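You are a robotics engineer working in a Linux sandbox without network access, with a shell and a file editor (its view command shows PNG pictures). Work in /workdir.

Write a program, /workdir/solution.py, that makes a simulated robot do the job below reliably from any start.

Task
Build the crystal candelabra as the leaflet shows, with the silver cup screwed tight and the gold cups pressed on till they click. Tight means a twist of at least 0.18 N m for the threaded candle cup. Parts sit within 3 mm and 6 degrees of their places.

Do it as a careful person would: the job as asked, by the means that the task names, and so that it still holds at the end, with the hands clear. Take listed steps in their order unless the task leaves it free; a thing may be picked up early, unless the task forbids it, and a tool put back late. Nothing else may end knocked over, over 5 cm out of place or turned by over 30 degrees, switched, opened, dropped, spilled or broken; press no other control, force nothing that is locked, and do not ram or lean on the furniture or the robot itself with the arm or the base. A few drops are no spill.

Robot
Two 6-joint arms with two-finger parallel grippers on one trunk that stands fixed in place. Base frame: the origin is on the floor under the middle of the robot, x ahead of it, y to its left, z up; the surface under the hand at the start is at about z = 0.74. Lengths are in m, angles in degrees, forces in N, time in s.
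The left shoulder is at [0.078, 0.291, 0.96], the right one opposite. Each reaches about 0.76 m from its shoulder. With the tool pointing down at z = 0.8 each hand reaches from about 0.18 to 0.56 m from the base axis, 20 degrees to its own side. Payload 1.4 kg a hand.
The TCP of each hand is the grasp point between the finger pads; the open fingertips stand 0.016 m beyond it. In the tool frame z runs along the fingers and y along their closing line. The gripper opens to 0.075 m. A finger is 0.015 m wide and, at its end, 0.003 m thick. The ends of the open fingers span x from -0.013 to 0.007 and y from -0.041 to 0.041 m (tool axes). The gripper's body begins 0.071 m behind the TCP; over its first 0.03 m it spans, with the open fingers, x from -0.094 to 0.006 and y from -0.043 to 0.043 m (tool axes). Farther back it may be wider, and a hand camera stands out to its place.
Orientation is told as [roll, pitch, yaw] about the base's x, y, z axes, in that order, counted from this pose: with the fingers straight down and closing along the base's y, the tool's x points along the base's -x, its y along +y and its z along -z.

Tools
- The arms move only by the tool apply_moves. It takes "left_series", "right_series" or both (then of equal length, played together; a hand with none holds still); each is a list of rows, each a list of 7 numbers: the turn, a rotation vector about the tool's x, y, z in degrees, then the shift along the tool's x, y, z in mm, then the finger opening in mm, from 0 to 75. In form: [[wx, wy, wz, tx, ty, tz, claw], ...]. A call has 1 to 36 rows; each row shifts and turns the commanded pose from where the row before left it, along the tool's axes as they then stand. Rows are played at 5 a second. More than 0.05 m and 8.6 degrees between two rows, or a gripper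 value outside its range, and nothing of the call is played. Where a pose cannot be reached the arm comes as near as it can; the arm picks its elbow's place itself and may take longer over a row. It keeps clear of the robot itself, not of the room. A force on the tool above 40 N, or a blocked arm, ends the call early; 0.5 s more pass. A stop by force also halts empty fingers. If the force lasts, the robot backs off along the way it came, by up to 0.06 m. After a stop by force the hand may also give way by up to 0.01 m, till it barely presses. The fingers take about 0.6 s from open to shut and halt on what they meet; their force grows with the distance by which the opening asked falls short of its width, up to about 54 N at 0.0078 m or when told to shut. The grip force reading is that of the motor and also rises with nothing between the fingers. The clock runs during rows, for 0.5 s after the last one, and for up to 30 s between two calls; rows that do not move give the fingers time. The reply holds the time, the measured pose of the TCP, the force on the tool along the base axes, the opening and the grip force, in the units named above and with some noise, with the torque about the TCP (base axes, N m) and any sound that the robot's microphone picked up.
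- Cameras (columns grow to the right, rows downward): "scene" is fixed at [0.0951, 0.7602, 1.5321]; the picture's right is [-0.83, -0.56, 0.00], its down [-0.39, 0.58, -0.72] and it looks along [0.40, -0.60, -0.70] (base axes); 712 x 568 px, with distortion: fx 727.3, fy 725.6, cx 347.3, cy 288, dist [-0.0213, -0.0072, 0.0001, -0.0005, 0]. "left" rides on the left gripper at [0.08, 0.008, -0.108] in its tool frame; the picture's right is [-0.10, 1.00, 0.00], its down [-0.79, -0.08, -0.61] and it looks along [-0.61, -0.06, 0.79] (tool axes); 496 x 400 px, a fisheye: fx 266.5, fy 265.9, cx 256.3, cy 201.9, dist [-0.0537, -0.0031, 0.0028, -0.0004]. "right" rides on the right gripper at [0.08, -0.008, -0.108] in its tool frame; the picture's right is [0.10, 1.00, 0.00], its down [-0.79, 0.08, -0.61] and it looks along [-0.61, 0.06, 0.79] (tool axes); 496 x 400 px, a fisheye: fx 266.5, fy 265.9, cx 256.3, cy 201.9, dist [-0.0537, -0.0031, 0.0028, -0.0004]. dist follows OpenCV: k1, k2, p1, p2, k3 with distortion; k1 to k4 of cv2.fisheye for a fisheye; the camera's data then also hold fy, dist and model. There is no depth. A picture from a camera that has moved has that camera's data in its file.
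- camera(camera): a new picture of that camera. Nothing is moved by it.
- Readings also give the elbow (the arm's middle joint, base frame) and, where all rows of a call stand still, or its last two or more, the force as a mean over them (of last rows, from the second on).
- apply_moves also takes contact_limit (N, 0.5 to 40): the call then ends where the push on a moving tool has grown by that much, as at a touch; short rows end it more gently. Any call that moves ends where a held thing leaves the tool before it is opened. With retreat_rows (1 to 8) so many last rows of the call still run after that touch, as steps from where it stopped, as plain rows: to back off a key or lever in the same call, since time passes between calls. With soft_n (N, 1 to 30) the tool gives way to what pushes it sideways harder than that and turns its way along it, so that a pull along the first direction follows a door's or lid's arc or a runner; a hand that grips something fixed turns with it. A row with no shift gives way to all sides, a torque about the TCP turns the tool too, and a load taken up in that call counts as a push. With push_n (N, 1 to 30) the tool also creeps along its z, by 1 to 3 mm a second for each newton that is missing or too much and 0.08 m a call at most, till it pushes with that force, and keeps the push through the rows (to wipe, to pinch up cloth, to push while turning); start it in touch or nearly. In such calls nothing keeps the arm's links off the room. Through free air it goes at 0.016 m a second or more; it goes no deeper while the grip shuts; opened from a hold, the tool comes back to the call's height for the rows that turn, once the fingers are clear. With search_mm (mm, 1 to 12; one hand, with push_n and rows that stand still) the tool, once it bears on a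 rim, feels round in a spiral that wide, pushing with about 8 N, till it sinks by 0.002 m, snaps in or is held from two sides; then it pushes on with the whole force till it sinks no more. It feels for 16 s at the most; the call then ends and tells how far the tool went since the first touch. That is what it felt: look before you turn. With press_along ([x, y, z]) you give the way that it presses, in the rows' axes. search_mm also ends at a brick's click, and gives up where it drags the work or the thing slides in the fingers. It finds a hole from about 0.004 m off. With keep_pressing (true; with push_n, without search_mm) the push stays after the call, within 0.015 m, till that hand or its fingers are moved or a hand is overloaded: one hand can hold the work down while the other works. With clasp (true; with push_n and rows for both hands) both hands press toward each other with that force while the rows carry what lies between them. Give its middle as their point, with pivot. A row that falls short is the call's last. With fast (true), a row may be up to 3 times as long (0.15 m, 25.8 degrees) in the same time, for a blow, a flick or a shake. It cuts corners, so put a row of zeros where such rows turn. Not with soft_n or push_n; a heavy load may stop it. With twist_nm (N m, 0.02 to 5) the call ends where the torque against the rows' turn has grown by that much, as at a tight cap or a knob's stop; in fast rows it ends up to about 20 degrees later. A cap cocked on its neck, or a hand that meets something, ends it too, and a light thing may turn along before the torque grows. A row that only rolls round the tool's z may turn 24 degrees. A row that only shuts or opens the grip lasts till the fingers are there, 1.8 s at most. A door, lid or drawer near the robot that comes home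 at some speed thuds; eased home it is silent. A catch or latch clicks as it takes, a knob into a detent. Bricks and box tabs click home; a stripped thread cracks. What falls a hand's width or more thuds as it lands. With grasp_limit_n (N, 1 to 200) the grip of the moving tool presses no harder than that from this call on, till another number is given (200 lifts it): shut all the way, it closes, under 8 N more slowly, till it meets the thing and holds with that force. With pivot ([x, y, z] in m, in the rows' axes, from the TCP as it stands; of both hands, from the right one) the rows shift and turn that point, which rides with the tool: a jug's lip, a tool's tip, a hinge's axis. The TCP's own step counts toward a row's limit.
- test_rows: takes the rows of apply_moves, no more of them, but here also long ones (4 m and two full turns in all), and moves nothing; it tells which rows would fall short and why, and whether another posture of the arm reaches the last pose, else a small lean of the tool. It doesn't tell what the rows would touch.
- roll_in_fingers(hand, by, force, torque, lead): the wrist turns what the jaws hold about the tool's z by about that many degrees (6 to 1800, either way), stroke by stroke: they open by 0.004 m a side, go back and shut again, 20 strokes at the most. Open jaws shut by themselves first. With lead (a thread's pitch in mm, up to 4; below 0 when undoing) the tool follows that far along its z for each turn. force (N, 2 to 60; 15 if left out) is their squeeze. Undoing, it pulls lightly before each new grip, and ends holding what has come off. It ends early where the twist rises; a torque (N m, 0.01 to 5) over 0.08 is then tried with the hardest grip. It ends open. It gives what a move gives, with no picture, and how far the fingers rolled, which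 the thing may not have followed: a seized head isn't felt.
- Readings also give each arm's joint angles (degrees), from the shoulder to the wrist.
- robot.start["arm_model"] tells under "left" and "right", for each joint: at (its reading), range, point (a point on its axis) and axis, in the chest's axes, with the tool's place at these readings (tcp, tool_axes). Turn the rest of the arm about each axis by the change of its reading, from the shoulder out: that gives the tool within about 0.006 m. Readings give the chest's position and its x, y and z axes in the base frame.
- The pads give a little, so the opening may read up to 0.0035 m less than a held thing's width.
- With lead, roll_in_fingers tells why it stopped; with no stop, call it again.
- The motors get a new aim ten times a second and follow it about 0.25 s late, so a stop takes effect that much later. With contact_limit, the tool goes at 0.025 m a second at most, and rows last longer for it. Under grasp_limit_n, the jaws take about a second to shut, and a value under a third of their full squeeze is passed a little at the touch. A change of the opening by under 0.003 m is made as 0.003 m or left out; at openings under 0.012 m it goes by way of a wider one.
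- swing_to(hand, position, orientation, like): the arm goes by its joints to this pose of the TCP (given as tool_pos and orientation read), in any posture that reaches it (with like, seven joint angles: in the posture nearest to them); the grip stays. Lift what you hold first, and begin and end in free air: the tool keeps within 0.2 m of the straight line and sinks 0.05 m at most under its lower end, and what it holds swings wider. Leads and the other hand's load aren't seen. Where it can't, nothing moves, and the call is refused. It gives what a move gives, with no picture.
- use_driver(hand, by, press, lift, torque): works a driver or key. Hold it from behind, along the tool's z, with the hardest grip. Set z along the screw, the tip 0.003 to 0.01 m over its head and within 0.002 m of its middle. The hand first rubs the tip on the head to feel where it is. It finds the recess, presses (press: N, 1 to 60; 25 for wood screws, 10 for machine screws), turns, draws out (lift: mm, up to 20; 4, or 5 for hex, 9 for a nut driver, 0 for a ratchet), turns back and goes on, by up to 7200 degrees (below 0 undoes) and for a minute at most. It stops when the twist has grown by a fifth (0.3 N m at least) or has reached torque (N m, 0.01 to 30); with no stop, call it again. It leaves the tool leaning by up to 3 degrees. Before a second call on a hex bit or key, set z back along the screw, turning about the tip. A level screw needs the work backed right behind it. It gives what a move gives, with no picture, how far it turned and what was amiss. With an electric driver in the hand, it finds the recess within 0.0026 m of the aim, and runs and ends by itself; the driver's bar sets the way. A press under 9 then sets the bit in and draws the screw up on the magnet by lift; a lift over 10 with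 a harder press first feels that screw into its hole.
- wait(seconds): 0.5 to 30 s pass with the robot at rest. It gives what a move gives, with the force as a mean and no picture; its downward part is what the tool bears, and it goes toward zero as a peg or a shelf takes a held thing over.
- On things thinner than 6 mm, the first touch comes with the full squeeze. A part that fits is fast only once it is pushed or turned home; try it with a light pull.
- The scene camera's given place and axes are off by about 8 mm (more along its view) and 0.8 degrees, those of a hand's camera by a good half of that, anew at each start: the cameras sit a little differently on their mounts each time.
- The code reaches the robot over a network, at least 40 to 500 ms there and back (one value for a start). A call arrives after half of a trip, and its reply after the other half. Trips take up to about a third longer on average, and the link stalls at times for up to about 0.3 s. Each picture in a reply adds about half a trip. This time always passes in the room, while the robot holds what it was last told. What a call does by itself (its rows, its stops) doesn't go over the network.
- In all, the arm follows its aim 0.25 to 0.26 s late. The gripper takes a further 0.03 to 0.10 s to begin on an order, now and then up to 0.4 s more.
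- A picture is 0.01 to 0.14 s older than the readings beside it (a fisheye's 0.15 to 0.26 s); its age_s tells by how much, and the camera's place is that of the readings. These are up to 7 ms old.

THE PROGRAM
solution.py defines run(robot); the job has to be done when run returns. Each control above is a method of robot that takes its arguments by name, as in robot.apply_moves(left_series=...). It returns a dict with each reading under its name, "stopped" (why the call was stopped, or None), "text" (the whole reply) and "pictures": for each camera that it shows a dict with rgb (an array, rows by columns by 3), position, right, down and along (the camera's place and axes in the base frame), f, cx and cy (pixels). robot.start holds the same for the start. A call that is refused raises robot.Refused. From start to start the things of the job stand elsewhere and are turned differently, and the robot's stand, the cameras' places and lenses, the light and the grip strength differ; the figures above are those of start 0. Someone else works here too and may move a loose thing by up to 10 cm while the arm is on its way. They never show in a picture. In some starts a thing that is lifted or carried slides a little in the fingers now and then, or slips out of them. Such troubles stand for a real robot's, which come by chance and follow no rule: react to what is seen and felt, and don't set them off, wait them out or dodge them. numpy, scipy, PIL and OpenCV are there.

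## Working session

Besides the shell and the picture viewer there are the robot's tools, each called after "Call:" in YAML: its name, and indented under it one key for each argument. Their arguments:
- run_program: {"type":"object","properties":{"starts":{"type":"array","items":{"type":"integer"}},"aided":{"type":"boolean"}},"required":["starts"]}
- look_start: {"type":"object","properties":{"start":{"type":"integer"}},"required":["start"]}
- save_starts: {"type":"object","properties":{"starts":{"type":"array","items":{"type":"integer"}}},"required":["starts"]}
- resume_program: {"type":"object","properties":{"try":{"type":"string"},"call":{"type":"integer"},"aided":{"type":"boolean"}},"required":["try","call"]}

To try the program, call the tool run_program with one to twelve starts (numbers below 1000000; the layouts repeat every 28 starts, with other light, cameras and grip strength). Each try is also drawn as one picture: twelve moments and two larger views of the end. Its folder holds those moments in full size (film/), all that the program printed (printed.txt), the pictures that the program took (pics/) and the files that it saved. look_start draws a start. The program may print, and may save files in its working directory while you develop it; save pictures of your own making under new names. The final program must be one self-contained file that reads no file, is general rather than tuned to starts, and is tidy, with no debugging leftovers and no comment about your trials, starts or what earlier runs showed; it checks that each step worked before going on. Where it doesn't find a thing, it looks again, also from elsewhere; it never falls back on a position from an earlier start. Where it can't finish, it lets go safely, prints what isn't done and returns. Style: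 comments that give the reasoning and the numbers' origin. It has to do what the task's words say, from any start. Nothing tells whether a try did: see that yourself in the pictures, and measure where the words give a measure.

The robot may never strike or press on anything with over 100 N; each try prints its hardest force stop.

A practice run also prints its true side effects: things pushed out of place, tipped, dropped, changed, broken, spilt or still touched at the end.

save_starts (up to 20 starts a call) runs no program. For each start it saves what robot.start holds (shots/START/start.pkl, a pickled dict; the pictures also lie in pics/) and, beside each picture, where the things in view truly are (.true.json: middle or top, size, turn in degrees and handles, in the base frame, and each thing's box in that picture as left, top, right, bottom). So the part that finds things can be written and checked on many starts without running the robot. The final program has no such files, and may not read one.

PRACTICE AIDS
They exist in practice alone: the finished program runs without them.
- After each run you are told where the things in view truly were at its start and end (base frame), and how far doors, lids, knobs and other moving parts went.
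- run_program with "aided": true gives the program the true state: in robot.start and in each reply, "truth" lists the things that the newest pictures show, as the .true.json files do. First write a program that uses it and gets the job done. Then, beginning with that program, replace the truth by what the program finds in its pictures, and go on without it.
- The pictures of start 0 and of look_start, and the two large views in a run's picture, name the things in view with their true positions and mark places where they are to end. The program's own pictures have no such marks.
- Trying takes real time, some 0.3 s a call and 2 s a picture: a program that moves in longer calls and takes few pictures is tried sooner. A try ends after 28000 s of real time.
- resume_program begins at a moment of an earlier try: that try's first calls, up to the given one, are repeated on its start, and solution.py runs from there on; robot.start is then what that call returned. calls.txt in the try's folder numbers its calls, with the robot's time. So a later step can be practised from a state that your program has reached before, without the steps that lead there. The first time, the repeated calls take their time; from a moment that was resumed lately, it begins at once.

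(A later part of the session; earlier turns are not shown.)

```bash
cd /workdir; ls src tmp; wc -l src/*.py
```

```text
src:
00_head.py
10_kin.py
20_cam.py
30_shapes.py
32_parts.py
40_fit.py
45_calib.py
50_motion.py
55_grips.py
60_rig.py
65_skills.py
70_survey.py
x_base.py
x_dev.py

tmp:
a.png
b.png
body.py
body2.py
bodydata.pkl
build.sh
cal0.pkl
cal1.pkl
cal14.pkl
camm.py
ck.py
ck_foot.pkl
ck_ring.pkl
dbg.py
e10.py
e11.py
e12.py
e13.py
e14.py
e2.py
e3.py
e4.py
e5.py
e6.py
e7.py
e8.py
e9.py
errm.py
g0.png
g12.png
g16.png
g20.png
g24.png
g4.png
g8.png
gold17.pkl
kin0.py
lay.py
lib.py
poses.py
prof.py
sfm.py
shapefit.py
sheet.py
sv.py
t.py
view.py
vox0.npy
vox75.npy
world0.pkl
world0.py
   11 src/00_head.py
  255 src/10_kin.py
   68 src/20_cam.py
  177 src/30_shapes.py
   66 src/32_parts.py
  172 src/40_fit.py
  115 src/45_calib.py
  248 src/50_motion.py
   60 src/55_grips.py
  198 src/60_rig.py
  288 src/65_skills.py
   34 src/70_survey.py
   78 src/x_base.py
   69 src/x_dev.py
 1839 total
```

```bash
cd /workdir; cat src/00_head.py src/10_kin.py src/20_cam.py src/30_shapes.py
```

```text
import functools
import math

import cv2
import numpy as np
from scipy import ndimage
from scipy.sparse.csgraph import dijkstra
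from scipy.spatial import ConvexHull, cKDTree
from scipy.spatial.distance import cdist
from scipy.spatial.transform import Rotation

# ======================================================================================
# Small helpers. Lengths are metres and angles radians unless a name says otherwise.
# ======================================================================================

MM = 0.001
DEG = math.pi / 180
TABLE = 0.74
UP = np.array([0.0, 0.0, 1.0])
HANDS = ("left", "right")
SIDE = {"left": 1.0, "right": -1.0}
OTHER = {"left": "right", "right": "left"}


class Trouble(Exception):
    """A step did not work out; the caller may look again and retry."""


def norm(v):
    return np.linalg.norm(v, axis=-1)


def unit(v):
    return v / np.maximum(norm(v), 1e-12)[..., None]


def wrap(angle, period=2 * math.pi):
    return (angle + period / 2) % period - period / 2


def flat(angle):
    """The level unit vector with this heading."""
    return np.stack([np.cos(angle), np.sin(angle), np.zeros_like(angle)], -1)


def about(axis, angle):
    """Rotation matrices about the coordinate axis 0, 1 or 2."""
    c, s = np.cos(angle), np.sin(angle)
    i, j = (axis + 1) % 3, (axis + 2) % 3
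    R = np.zeros(np.shape(angle) + (3, 3))
    R[..., axis, axis] = 1
    R[..., i, i], R[..., i, j], R[..., j, i], R[..., j, j] = c, -s, s, c
    return R


def turn(rotvec):
    return Rotation.from_rotvec(rotvec).as_matrix()


def rotvec(R):
    return Rotation.from_matrix(R).as_rotvec()


def skew(v):
    return np.cross(np.eye(3), v[..., None, :])


def swing(a, b):
    """The smallest rotation that takes the unit vector a to b."""
    axis = np.cross(a, b)
    return turn(unit(axis) * math.atan2(norm(axis), a @ b))


def angle_between(a, b):
    return np.arctan2(norm(np.cross(a, b)), (a * b).sum(-1))


def attitude(heading, lean, bank=0.0):
    """Tool axes: fingers leaning from straight down toward a heading, banked about them."""
    return about(2, heading) @ about(1, math.pi - np.asarray(lean)) @ about(2, bank)


def apply(R, v):
    return (R @ np.asarray(v, float)[..., None])[..., 0]


class Pose:
    """One rigid placement or a stack of them: axes R (as columns) and origin p."""

    def __init__(self, R, p):
        self.R, self.p = np.asarray(R, float), np.asarray(p, float)

    def __matmul__(self, other):
        if isinstance(other, Pose):
            return Pose(self.R @ other.R, self.p + apply(self.R, other.p))
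        return self.p + (np.asarray(other) @ self.R.T if self.R.ndim == 2 else apply(self.R, other))

    def __getitem__(self, index):
        count = np.broadcast_shapes(self.R.shape[:-2], self.p.shape[:-1])
        return Pose(np.broadcast_to(self.R, count + (3, 3))[index], np.broadcast_to(self.p, count + (3,))[index])

    def inv(self):
        back = self.R.swapaxes(-1, -2)
        return Pose(back, -apply(back, self.p))

    def local(self, points):
        return (points - self.p) @ self.R if self.R.ndim == 2 else apply(self.R.swapaxes(-1, -2), points - self.p)

    def shifted(self, shift):
        return Pose(self.R, self.p + shift)

    def turned(self, R, pivot):
        return Pose(R @ self.R, pivot + apply(R, self.p - pivot))

    def minus(self, other):
        """The turn and the shift (base axes) that lead from the other pose to this one."""
        return np.r_[rotvec(self.R @ other.R.T), self.p - other.p]

    def plus(self, move):
        return Pose(turn(move[..., :3]) @ self.R, self.p + move[..., 3:])

    @property
    def axis(self):
        return self.R[..., 2]


# ======================================================================================
# The arms. The link lengths are those of robot.start["arm_model"], turned back to the
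# posture with the upper arm upright and the forearm and fingers pointing ahead; the six
# angles here count from that posture, with the same signs for both arms.
# ======================================================================================

LINKS = np.array([[0, 0, 0], [0.02, 0, 0], [0, 0, 0.264], [0.245, 0, 0.06], [0.074, 0, 0], [0, 0, 0]])
JOINT_AXES = (2, 1, 1, 1, 2, 0)
TOOL_AXES = np.array([[0.0, 0, 1], [0, 1, 0], [-1, 0, 0]])
WRIST = np.array([-0.044, 0, -0.1663])  # where the last two joint axes cross, in the tool frame
LOWEST = np.array([-148, -88, -88, -88, -88, -118]) * DEG
HIGHEST = np.array([148, 118, 85, 88, 88, 118]) * DEG
# How stiffly the joints follow their command (N m per rad), from their lag under a known weight.
STIFFNESS = np.array([400, 400, 450, 14, 12, 10])
NO_LOAD = np.zeros(6)
# Rough mass (kg) and its middle for the links from the upper arm on. They only shape the sag,
# whose size the calibration finds.
LINK_MASSES = ((1.5, (0, 0, 0.13)), (1.0, (0.125, 0, 0.05)), (0.45, (0.055, 0, 0.04)),
               (0.4, (0.035, 0, 0)), (0.65, (0.065, 0, 0)))


def stated_base(hand):
    """The arm's first axis, at the height of its shoulder."""
    return Pose(np.eye(3), [0.06, 0.3 * SIDE[hand], 0.96])


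def link_frames(base, q):
    """Origins (..., 6, 3) and axes (..., 6, 3, 3) of the links at joint angles q (..., 6)."""
    R, p = base.R, base.p + np.zeros(q.shape[:-1] + (3,))
    origins, axes = [], []
    for k in range(6):
        p = p + R @ LINKS[k]
        R = R @ about(JOINT_AXES[k], q[..., k])
        origins.append(p)
        axes.append(R)
    return np.stack(origins, -2), np.stack(axes, -3)


def forward(base, q):
    origins, axes = link_frames(base, q)
    R = axes[..., 5, :, :] @ TOOL_AXES
    return Pose(R, origins[..., 5, :] - R @ WRIST)


def inverse(base, tool):
    """Joint angles (elbow up) for one or many tool poses; NaN where out of reach."""
    w = base.local(tool.p + tool.R @ WRIST)
    yaw = np.arctan2(w[..., 1], w[..., 0])
    L = about(2, -yaw) @ base.R.T @ tool.R @ TOOL_AXES.T
    pitch = np.arctan2(-L[..., 2, 0], L[..., 0, 0])
    x = np.hypot(w[..., 0], w[..., 1]) - LINKS[1, 0] - LINKS[4, 0] * np.cos(pitch)
    z = w[..., 2] + LINKS[4, 0] * np.sin(pitch)
    upper, fore, far = LINKS[2, 2], norm(LINKS[3]), np.hypot(x, z)
    with np.errstate(invalid="ignore"):
        lift = np.arctan2(x, z) - np.arccos((upper**2 + far**2 - fore**2) / (2 * upper * far))
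        elbow = math.pi - np.arccos((upper**2 + fore**2 - far**2) / (2 * upper * fore))
    elbow = elbow - math.atan2(LINKS[3, 0], LINKS[3, 2])
    return np.stack([yaw, lift, elbow, pitch - lift - elbow, np.arcsin(np.clip(L[..., 1, 0], -1, 1)),
                     np.arctan2(-L[..., 1, 2], L[..., 1, 1])], -1)


def joint_axes(axes):
    return np.stack([axes[..., k, :, JOINT_AXES[k]] for k in range(6)], -2)


def gravity_torque(base, q):
    origins, axes = link_frames(base, q)
    along, torque = joint_axes(axes), np.zeros(q.shape)
    for k, (mass, middle) in enumerate(LINK_MASSES, 1):
        lever = (origins[..., k, :] + axes[..., k, :, :] @ middle)[..., None, :] - origins[..., :k + 1, :]
        torque[..., :k + 1] += (along[..., :k + 1, :] * np.cross(lever, -9.81 * mass * UP)).sum(-1)
    return torque


def load_torque(base, q, load):
    """The joint torques from a load: a force on the hand (base axes) and where it acts (tool frame)."""
    origins, axes = link_frames(base, q)
    lever = (forward(base, q) @ load[3:])[..., None, :] - origins
    return (joint_axes(axes) * np.cross(lever, load[:3])).sum(-1)


def camera_mount(hand):
    """The camera's stated place in the tool frame (axes: right, down, along)."""
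    s = SIDE[hand]
    along, right = unit(np.array([-0.609, -0.0597 * s, 0.791])), np.array([-0.0975 * s, 0.9952, 0])
    down = unit(np.cross(along, right))
    return Pose(np.stack([np.cross(down, along), down, along], 1), [0.08, 0.008 * s, -0.108])


class ArmModel:
    """Where an arm truly is for its readings.

    The joints read with an offset and give under the arm's weight, the camera sits off its mount
    and the arm off its stand. `errors` holds 6 offsets, 6 sags (rad per N m), the mount's turn
    and shift, and the stand's turn and shift.
    """

    # Usual values and scatter of these errors, from fits to a few hundred pictures.
    USUAL = np.r_[np.zeros(6), np.array([0, 0.035, 0.04, 0.3, 0.8, 0]) * DEG, np.zeros(12)]
    SCATTER = np.r_[np.array([0.5, 0.5, 0.5, 2, 2, 3]) * DEG, np.array([1e-3, 0.01, 0.01, 0.05, 0.2, 1e-3]) * DEG,
                    [0.3 * DEG] * 3, 6 * MM, 2.5 * MM, 6 * MM, [0.3 * DEG] * 3, [5 * MM] * 3]

    def __init__(self, hand):
        self.hand, self.stated = hand, stated_base(hand)
        self.set(self.USUAL.copy())

    def set(self, errors):
        mount = camera_mount(self.hand)
        self.errors = errors
        self.mount = Pose(turn(errors[12:15]) @ mount.R, mount.p + errors[15:18])
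        self.base = Pose(turn(errors[18:21]), self.stated.p + errors[21:24])

    def torque(self, q, load):
        return gravity_torque(self.base, q) + load_torque(self.base, q, load)

    def true_joints(self, read, torque):
        return read + self.errors[:6] + self.errors[6:12] * torque

    def read_joints(self, true, load):
        read = true - self.errors[:6]
        return read - self.errors[6:12] * self.torque(read, load)

    def camera(self, read, torque):
        return forward(self.base, self.true_joints(read, torque)) @ self.mount

    def camera_slopes(self, read, torque):
        """How the camera turns and shifts (6 rows, base axes) with each of the errors."""
        origins, axes = link_frames(self.base, self.true_joints(read, torque))
        along, tool, eye = joint_axes(axes), axes[5] @ TOOL_AXES, self.camera(read, torque).p
        joints = np.c_[along, np.cross(along, eye - origins)].T
        zero, one = np.zeros((3, 3)), np.eye(3)
        return np.c_[joints, joints * torque, np.r_[tool, zero], np.r_[zero, tool],
                     np.r_[one, -skew(eye - self.base.p)], np.r_[zero, one]]

    def slack(self, q):
        """How far the true angles q are from the nearest joint stop; negative when out of reach."""
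        read = q - self.errors[:6]
        return np.nan_to_num(np.minimum(read - LOWEST, HIGHEST - read).min(-1), nan=-1.0)


# ======================================================================================
# Pictures, and the calibration of both arms from them
# ======================================================================================

class Picture:
    """One picture of a hand camera with the camera's true place."""

    def __init__(self, data, model, gap, others=(), load=NO_LOAD):
        self.model, self.hand, self.others = model, model.hand, list(others)
        self.rgb = np.asarray(data["rgb"], np.uint8)
        self.focal = np.array([data["f"], data["fy"]])
        self.middle = np.array([data["cx"], data["cy"]])
        self.bend = np.r_[np.asarray(data["dist"], float)[::-1], 1.0]
        axes = np.array([data["right"], data["down"], data["along"]]).T
        told = Pose(turn(rotvec(axes)), data["position"])
        self.read = inverse(model.stated, told @ camera_mount(self.hand).inv())
        self.torque = model.torque(self.read, load)
        self.place()
        self.free = self.off_gripper(gap)

    def edges(self):
        return EdgeMap(self.rgb)

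    def off_gripper(self, gap):
        """The pixels that show neither the hand's own gripper nor the black rim of the fisheye."""
        lit = cv2.blur(self.rgb.max(2), (3, 3)) > 14
        rows, columns = np.indices(lit.shape)
        centre = np.hypot(columns - self.middle[0], rows - self.middle[1]) < 0.9 * self.focal[0]
        free = cv2.erode((lit | centre).astype(np.uint8), np.ones((9, 9), np.uint8), borderValue=0)
        for body in gripper(self.hand, self.tool, gap)[:3]:
            for solid in body.shape.solids:
                outline = cv2.convexHull((self.project(body.pose @ solid.creases[0]) * 4).astype(np.int32))
                cv2.fillConvexPoly(free, outline, 0, shift=2)
                cv2.polylines(free, [outline], True, 0, 6, shift=2)
        return free

    def place(self, nudge=np.zeros(6)):
        """Place the camera by the arm's model, nudged by a small turn and shift."""
        camera = self.model.camera(self.read, self.torque)
        self.camera = Pose(turn(nudge[:3]) @ camera.R, camera.p + nudge[3:])
        self.tool = self.camera @ self.model.mount.inv()

    def pixels(self, local):
        """Pixels of points given in the camera's own axes (OpenCV's fisheye model)."""
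        off = np.hypot(local[..., 0], local[..., 1])
        theta = np.arctan2(off, local[..., 2])
        reach = theta * np.polyval(self.bend, np.minimum(theta, 1.4) ** 2) / np.maximum(off, 1e-9)
        return self.middle + self.focal * local[..., :2] * reach[..., None]

    def project(self, points):
        return self.pixels(self.camera.local(points))

    def local_rays(self, pixels):
        xy = (pixels - self.middle) / self.focal
        theta = reach = np.maximum(norm(xy), 1e-9)
        for _ in range(8):
            theta = reach / np.polyval(self.bend, theta**2)
        return np.concatenate([xy * (np.sin(theta) / reach)[..., None], np.cos(theta)[..., None]], -1)

    def rays(self, pixels):
        return self.local_rays(pixels) @ self.camera.R.T

    def on_level(self, pixels, z):
        rays = self.rays(pixels)
        return self.camera.p + rays * ((z - self.camera.p[2]) / np.minimum(rays[..., 2], -1e-3))[..., None]



# ======================================================================================
# Shapes. One description serves to keep clear of a thing (signed distance, surface dots)
# and to find it in a picture (the edges that it shows from a given eye).
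# ======================================================================================

def spaced(length, step):
    """Evenly spread shares of a length, about a step apart."""
    count = max(1, int(math.ceil(length / step)))
    return (np.arange(count) + 0.5) / count


class Lathe:
    """A turned solid: its section as (radius, height) corners in mm, anticlockwise."""

    CELL, BORDER = 0.2 * MM, 12 * MM

    def __init__(self, section, at=(0, 0, 0)):
        self.at, self.corners = np.array(at) * MM, np.array(section, float) * MM
        self.sides = np.roll(self.corners, -1, 0) - self.corners
        self.normals = unit(self.sides[:, ::-1] * [1, -1])
        self.outer = 2 * self.corners[:, 0] + self.sides[:, 0] > 0  # the axis itself is no surface
        self.low = np.array([0, self.corners[:, 1].min() - self.BORDER])
        self.high = self.corners.max(0) + self.BORDER
        self.table = None
        self.creases = self.rings()

    def around(self, rz, angle):
        return flat(angle) * rz[..., :1] + UP * rz[..., 1:]

    def rings(self):
        """Points on the corner circles: place, tangent, the two faces' normals, length."""
        counts = np.where(self.corners[:, 0] > 0, np.clip(self.corners[:, 0] * 3200, 20, 90), 0).astype(int)
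        k = np.repeat(np.arange(len(counts)), counts)
        angle = np.concatenate([spaced(n, 1) for n in counts if n]) * 2 * math.pi
        return (self.at + self.around(self.corners[k], angle), flat(angle + math.pi / 2),
                self.around(self.normals[k - 1], angle), self.around(self.normals[k], angle),
                2 * math.pi * self.corners[k, 0] / counts[k])

    def flanks(self, eye):
        """Points on the straight lines along which the cones turn away from the eye."""
        eye = eye - self.at
        with np.errstate(divide="ignore", invalid="ignore"):
            cos = (((self.corners - [0, eye[2]]) * self.normals).sum(1) / (self.normals[:, 0] * norm(eye[:2])))
        sides = np.nonzero(self.outer & (np.abs(cos) < 1))[0]
        shares = [spaced(norm(self.sides[k]), 2 * MM) for k in sides] * 2
        counts = np.array([len(s) for s in shares], int)
        k = np.repeat(np.r_[sides, sides], counts)
        angle = math.atan2(eye[1], eye[0]) + np.arccos(cos[k]) * np.repeat([1] * len(sides) + [-1] * len(sides), counts)
        rz = self.corners[k] + self.sides[k] * np.concatenate(shares + [[]])[:, None]
        return (self.at + self.around(rz, angle), self.around(unit(self.sides[k]), angle),
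                self.around(self.normals[k], angle), norm(self.sides[k]) / np.repeat(counts, counts))

    def distance(self, points):
        if self.table is None:
            rz = np.stack(np.meshgrid(*[np.arange(a, b + self.CELL, self.CELL) for a, b in zip(self.low, self.high)],
                                      indexing="ij"), -1)
            gap, inside = np.full(rz.shape[:2], 1.0), np.zeros(rz.shape[:2], bool)
            for corner, side in zip(self.corners[self.outer], self.sides[self.outer]):
                off = rz - corner
                gap = np.minimum(gap, norm(off - np.clip(off @ side / (side @ side), 0, 1)[..., None] * side))
                if side[1]:
                    share = (off[..., 1] + 1e-8) / side[1]
                    inside ^= (share >= 0) & (share < 1) & (off[..., 0] < share * side[0])
            self.table = np.where(inside, -gap, gap)
        points = points - self.at
        r, z = np.hypot(points[..., 0], points[..., 1]), points[..., 2]
        near_r, near_z = np.minimum(r, self.high[0]), np.clip(z, self.low[1], self.high[1])
        gap = self.table[(near_r / self.CELL + 0.5).astype(int), ((near_z - self.low[1]) / self.CELL + 0.5).astype(int)]
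        return gap + 0.7 * np.hypot(r - near_r, z - near_z)

    def dots(self, step):
        rz = np.concatenate([corner + side * (spaced(norm(side), step)[:, None] - 0.5 / math.ceil(norm(side) / step))
                             for corner, side in zip(self.corners[self.outer], self.sides[self.outer])]
                            + [self.corners[~self.outer]])
        return self.at + np.concatenate([self.around(p, 2 * math.pi * spaced(p[0] * 8, step)) for p in rz])


class Convex:
    """The hull of some corners (mm)."""

    def __init__(self, corners):
        self.corners = np.array(corners, float) * MM
        hull = ConvexHull(self.corners)
        self.faces, self.planes = hull.simplices, np.unique(hull.equations.round(6), axis=0)
        rows = []
        for i, neighbours in enumerate(hull.neighbors):
            for corner, k in enumerate(neighbours):
                one, two = hull.equations[[i, k], :3]
                if i < k and one @ two < 0.9999:
                    a, b = self.corners[np.delete(self.faces[i], corner)]
                    shares = spaced(norm(b - a), 2.5 * MM)
                    rows += [(a + (b - a) * s, unit(b - a), one, two, norm(b - a) / len(shares)) for s in shares]
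        self.creases = [np.array(column) for column in zip(*rows)]

    @staticmethod
    def box(x, y, z):
        return Convex([(a, b, c) for a in x for b in y for c in z])

    def flanks(self, eye):
        return np.zeros((0, 3)), np.zeros((0, 3)), np.zeros((0, 3)), np.zeros(0)

    def distance(self, points):
        return (points @ self.planes[:, :3].T + self.planes[:, 3]).max(-1)

    def dots(self, step):
        dots = [self.corners]
        for a, b, c in self.corners[self.faces]:
            u, v = np.meshgrid(*[np.linspace(0, 1, int(norm(side) / step * 2) + 2) for side in (b - a, c - a)])
            dots.append(a + u[u + v <= 1, None] * (b - a) + v[u + v <= 1, None] * (c - a))
        return np.concatenate(dots)


def thin_out(points, step):
    return points[np.sort(np.unique(np.round(points / step).astype(int), axis=0, return_index=True)[1])]


class Shape:
    """A union of solids."""

    def __init__(self, name, solids, step=3.0):
        self.name, self.solids = name, solids
        dots = np.concatenate([solid.dots(step * MM) for solid in solids])
        self.hull = dots[ConvexHull(dots).vertices]
        self.corners = thin_out(self.hull, 10 * MM)
        self.dots = thin_out(np.r_[self.hull, dots], 0.8 * step * MM)
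        self.middle = (dots.min(0) + dots.max(0)) / 2
        self.radius = norm(dots - self.middle).max()
        self.creases = [np.concatenate(column) for column in zip(*[solid.creases for solid in solids])]

    def distance(self, points):
        return np.minimum.reduce([solid.distance(points) for solid in self.solids])

    def edges(self, eye):
        """Outlines and sharp creases that face the eye: points, tangents, outward normals, weights."""
        points, tangents, one, two, length = self.creases
        front = ((eye - points) * one).sum(1) > 0, ((eye - points) * two).sum(1) > 0
        outline = front[0] != front[1]
        keep = outline | (front[0] & front[1] & ((one * two).sum(1) < 0.75))
        found = [(points[keep], tangents[keep], unit(one + two)[keep], (length * np.where(outline, 1, 0.6))[keep])]
        return [np.concatenate(column) for column in zip(*found, *[solid.flanks(eye) for solid in self.solids])]


class Body:
    """A shape at a pose."""

    def __init__(self, shape, pose):
        self.shape, self.pose = shape, pose

    @property
    def middle(self):
        return self.pose @ self.shape.middle

    def dots(self):
        return self.pose @ self.shape.dots

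    def distance(self, points):
        return self.shape.distance(self.pose.local(points))


def hidden(points, eye, bodies):
    """Which points a body or the table hides from the eye (by marching along each line of sight)."""
    way, far = unit(eye - points), norm(eye - points)
    blocked = points[:, 2] < TABLE - 2 * MM
    for body in bodies:
        along = ((body.middle - points) * way).sum(1)
        half = np.sqrt(np.maximum(body.shape.radius**2 - norm(body.middle - points) ** 2 + along**2, 0))
        gone, end = np.maximum(along - half, 0), np.minimum(along + half, far - 15 * MM)
        live = np.nonzero(~blocked & (gone < end))[0]
        start, heading = body.pose.local(points), way @ body.pose.R
        while len(live):
            gap = body.shape.distance(start[live] + heading[live] * gone[live, None])
            blocked[live[gap < 0]] = True
            gone[live] += np.maximum(gap, 1 * MM + 0.02 * gone[live])
            live = live[(gap >= 0) & (gone[live] < end[live])]
    return blocked
```

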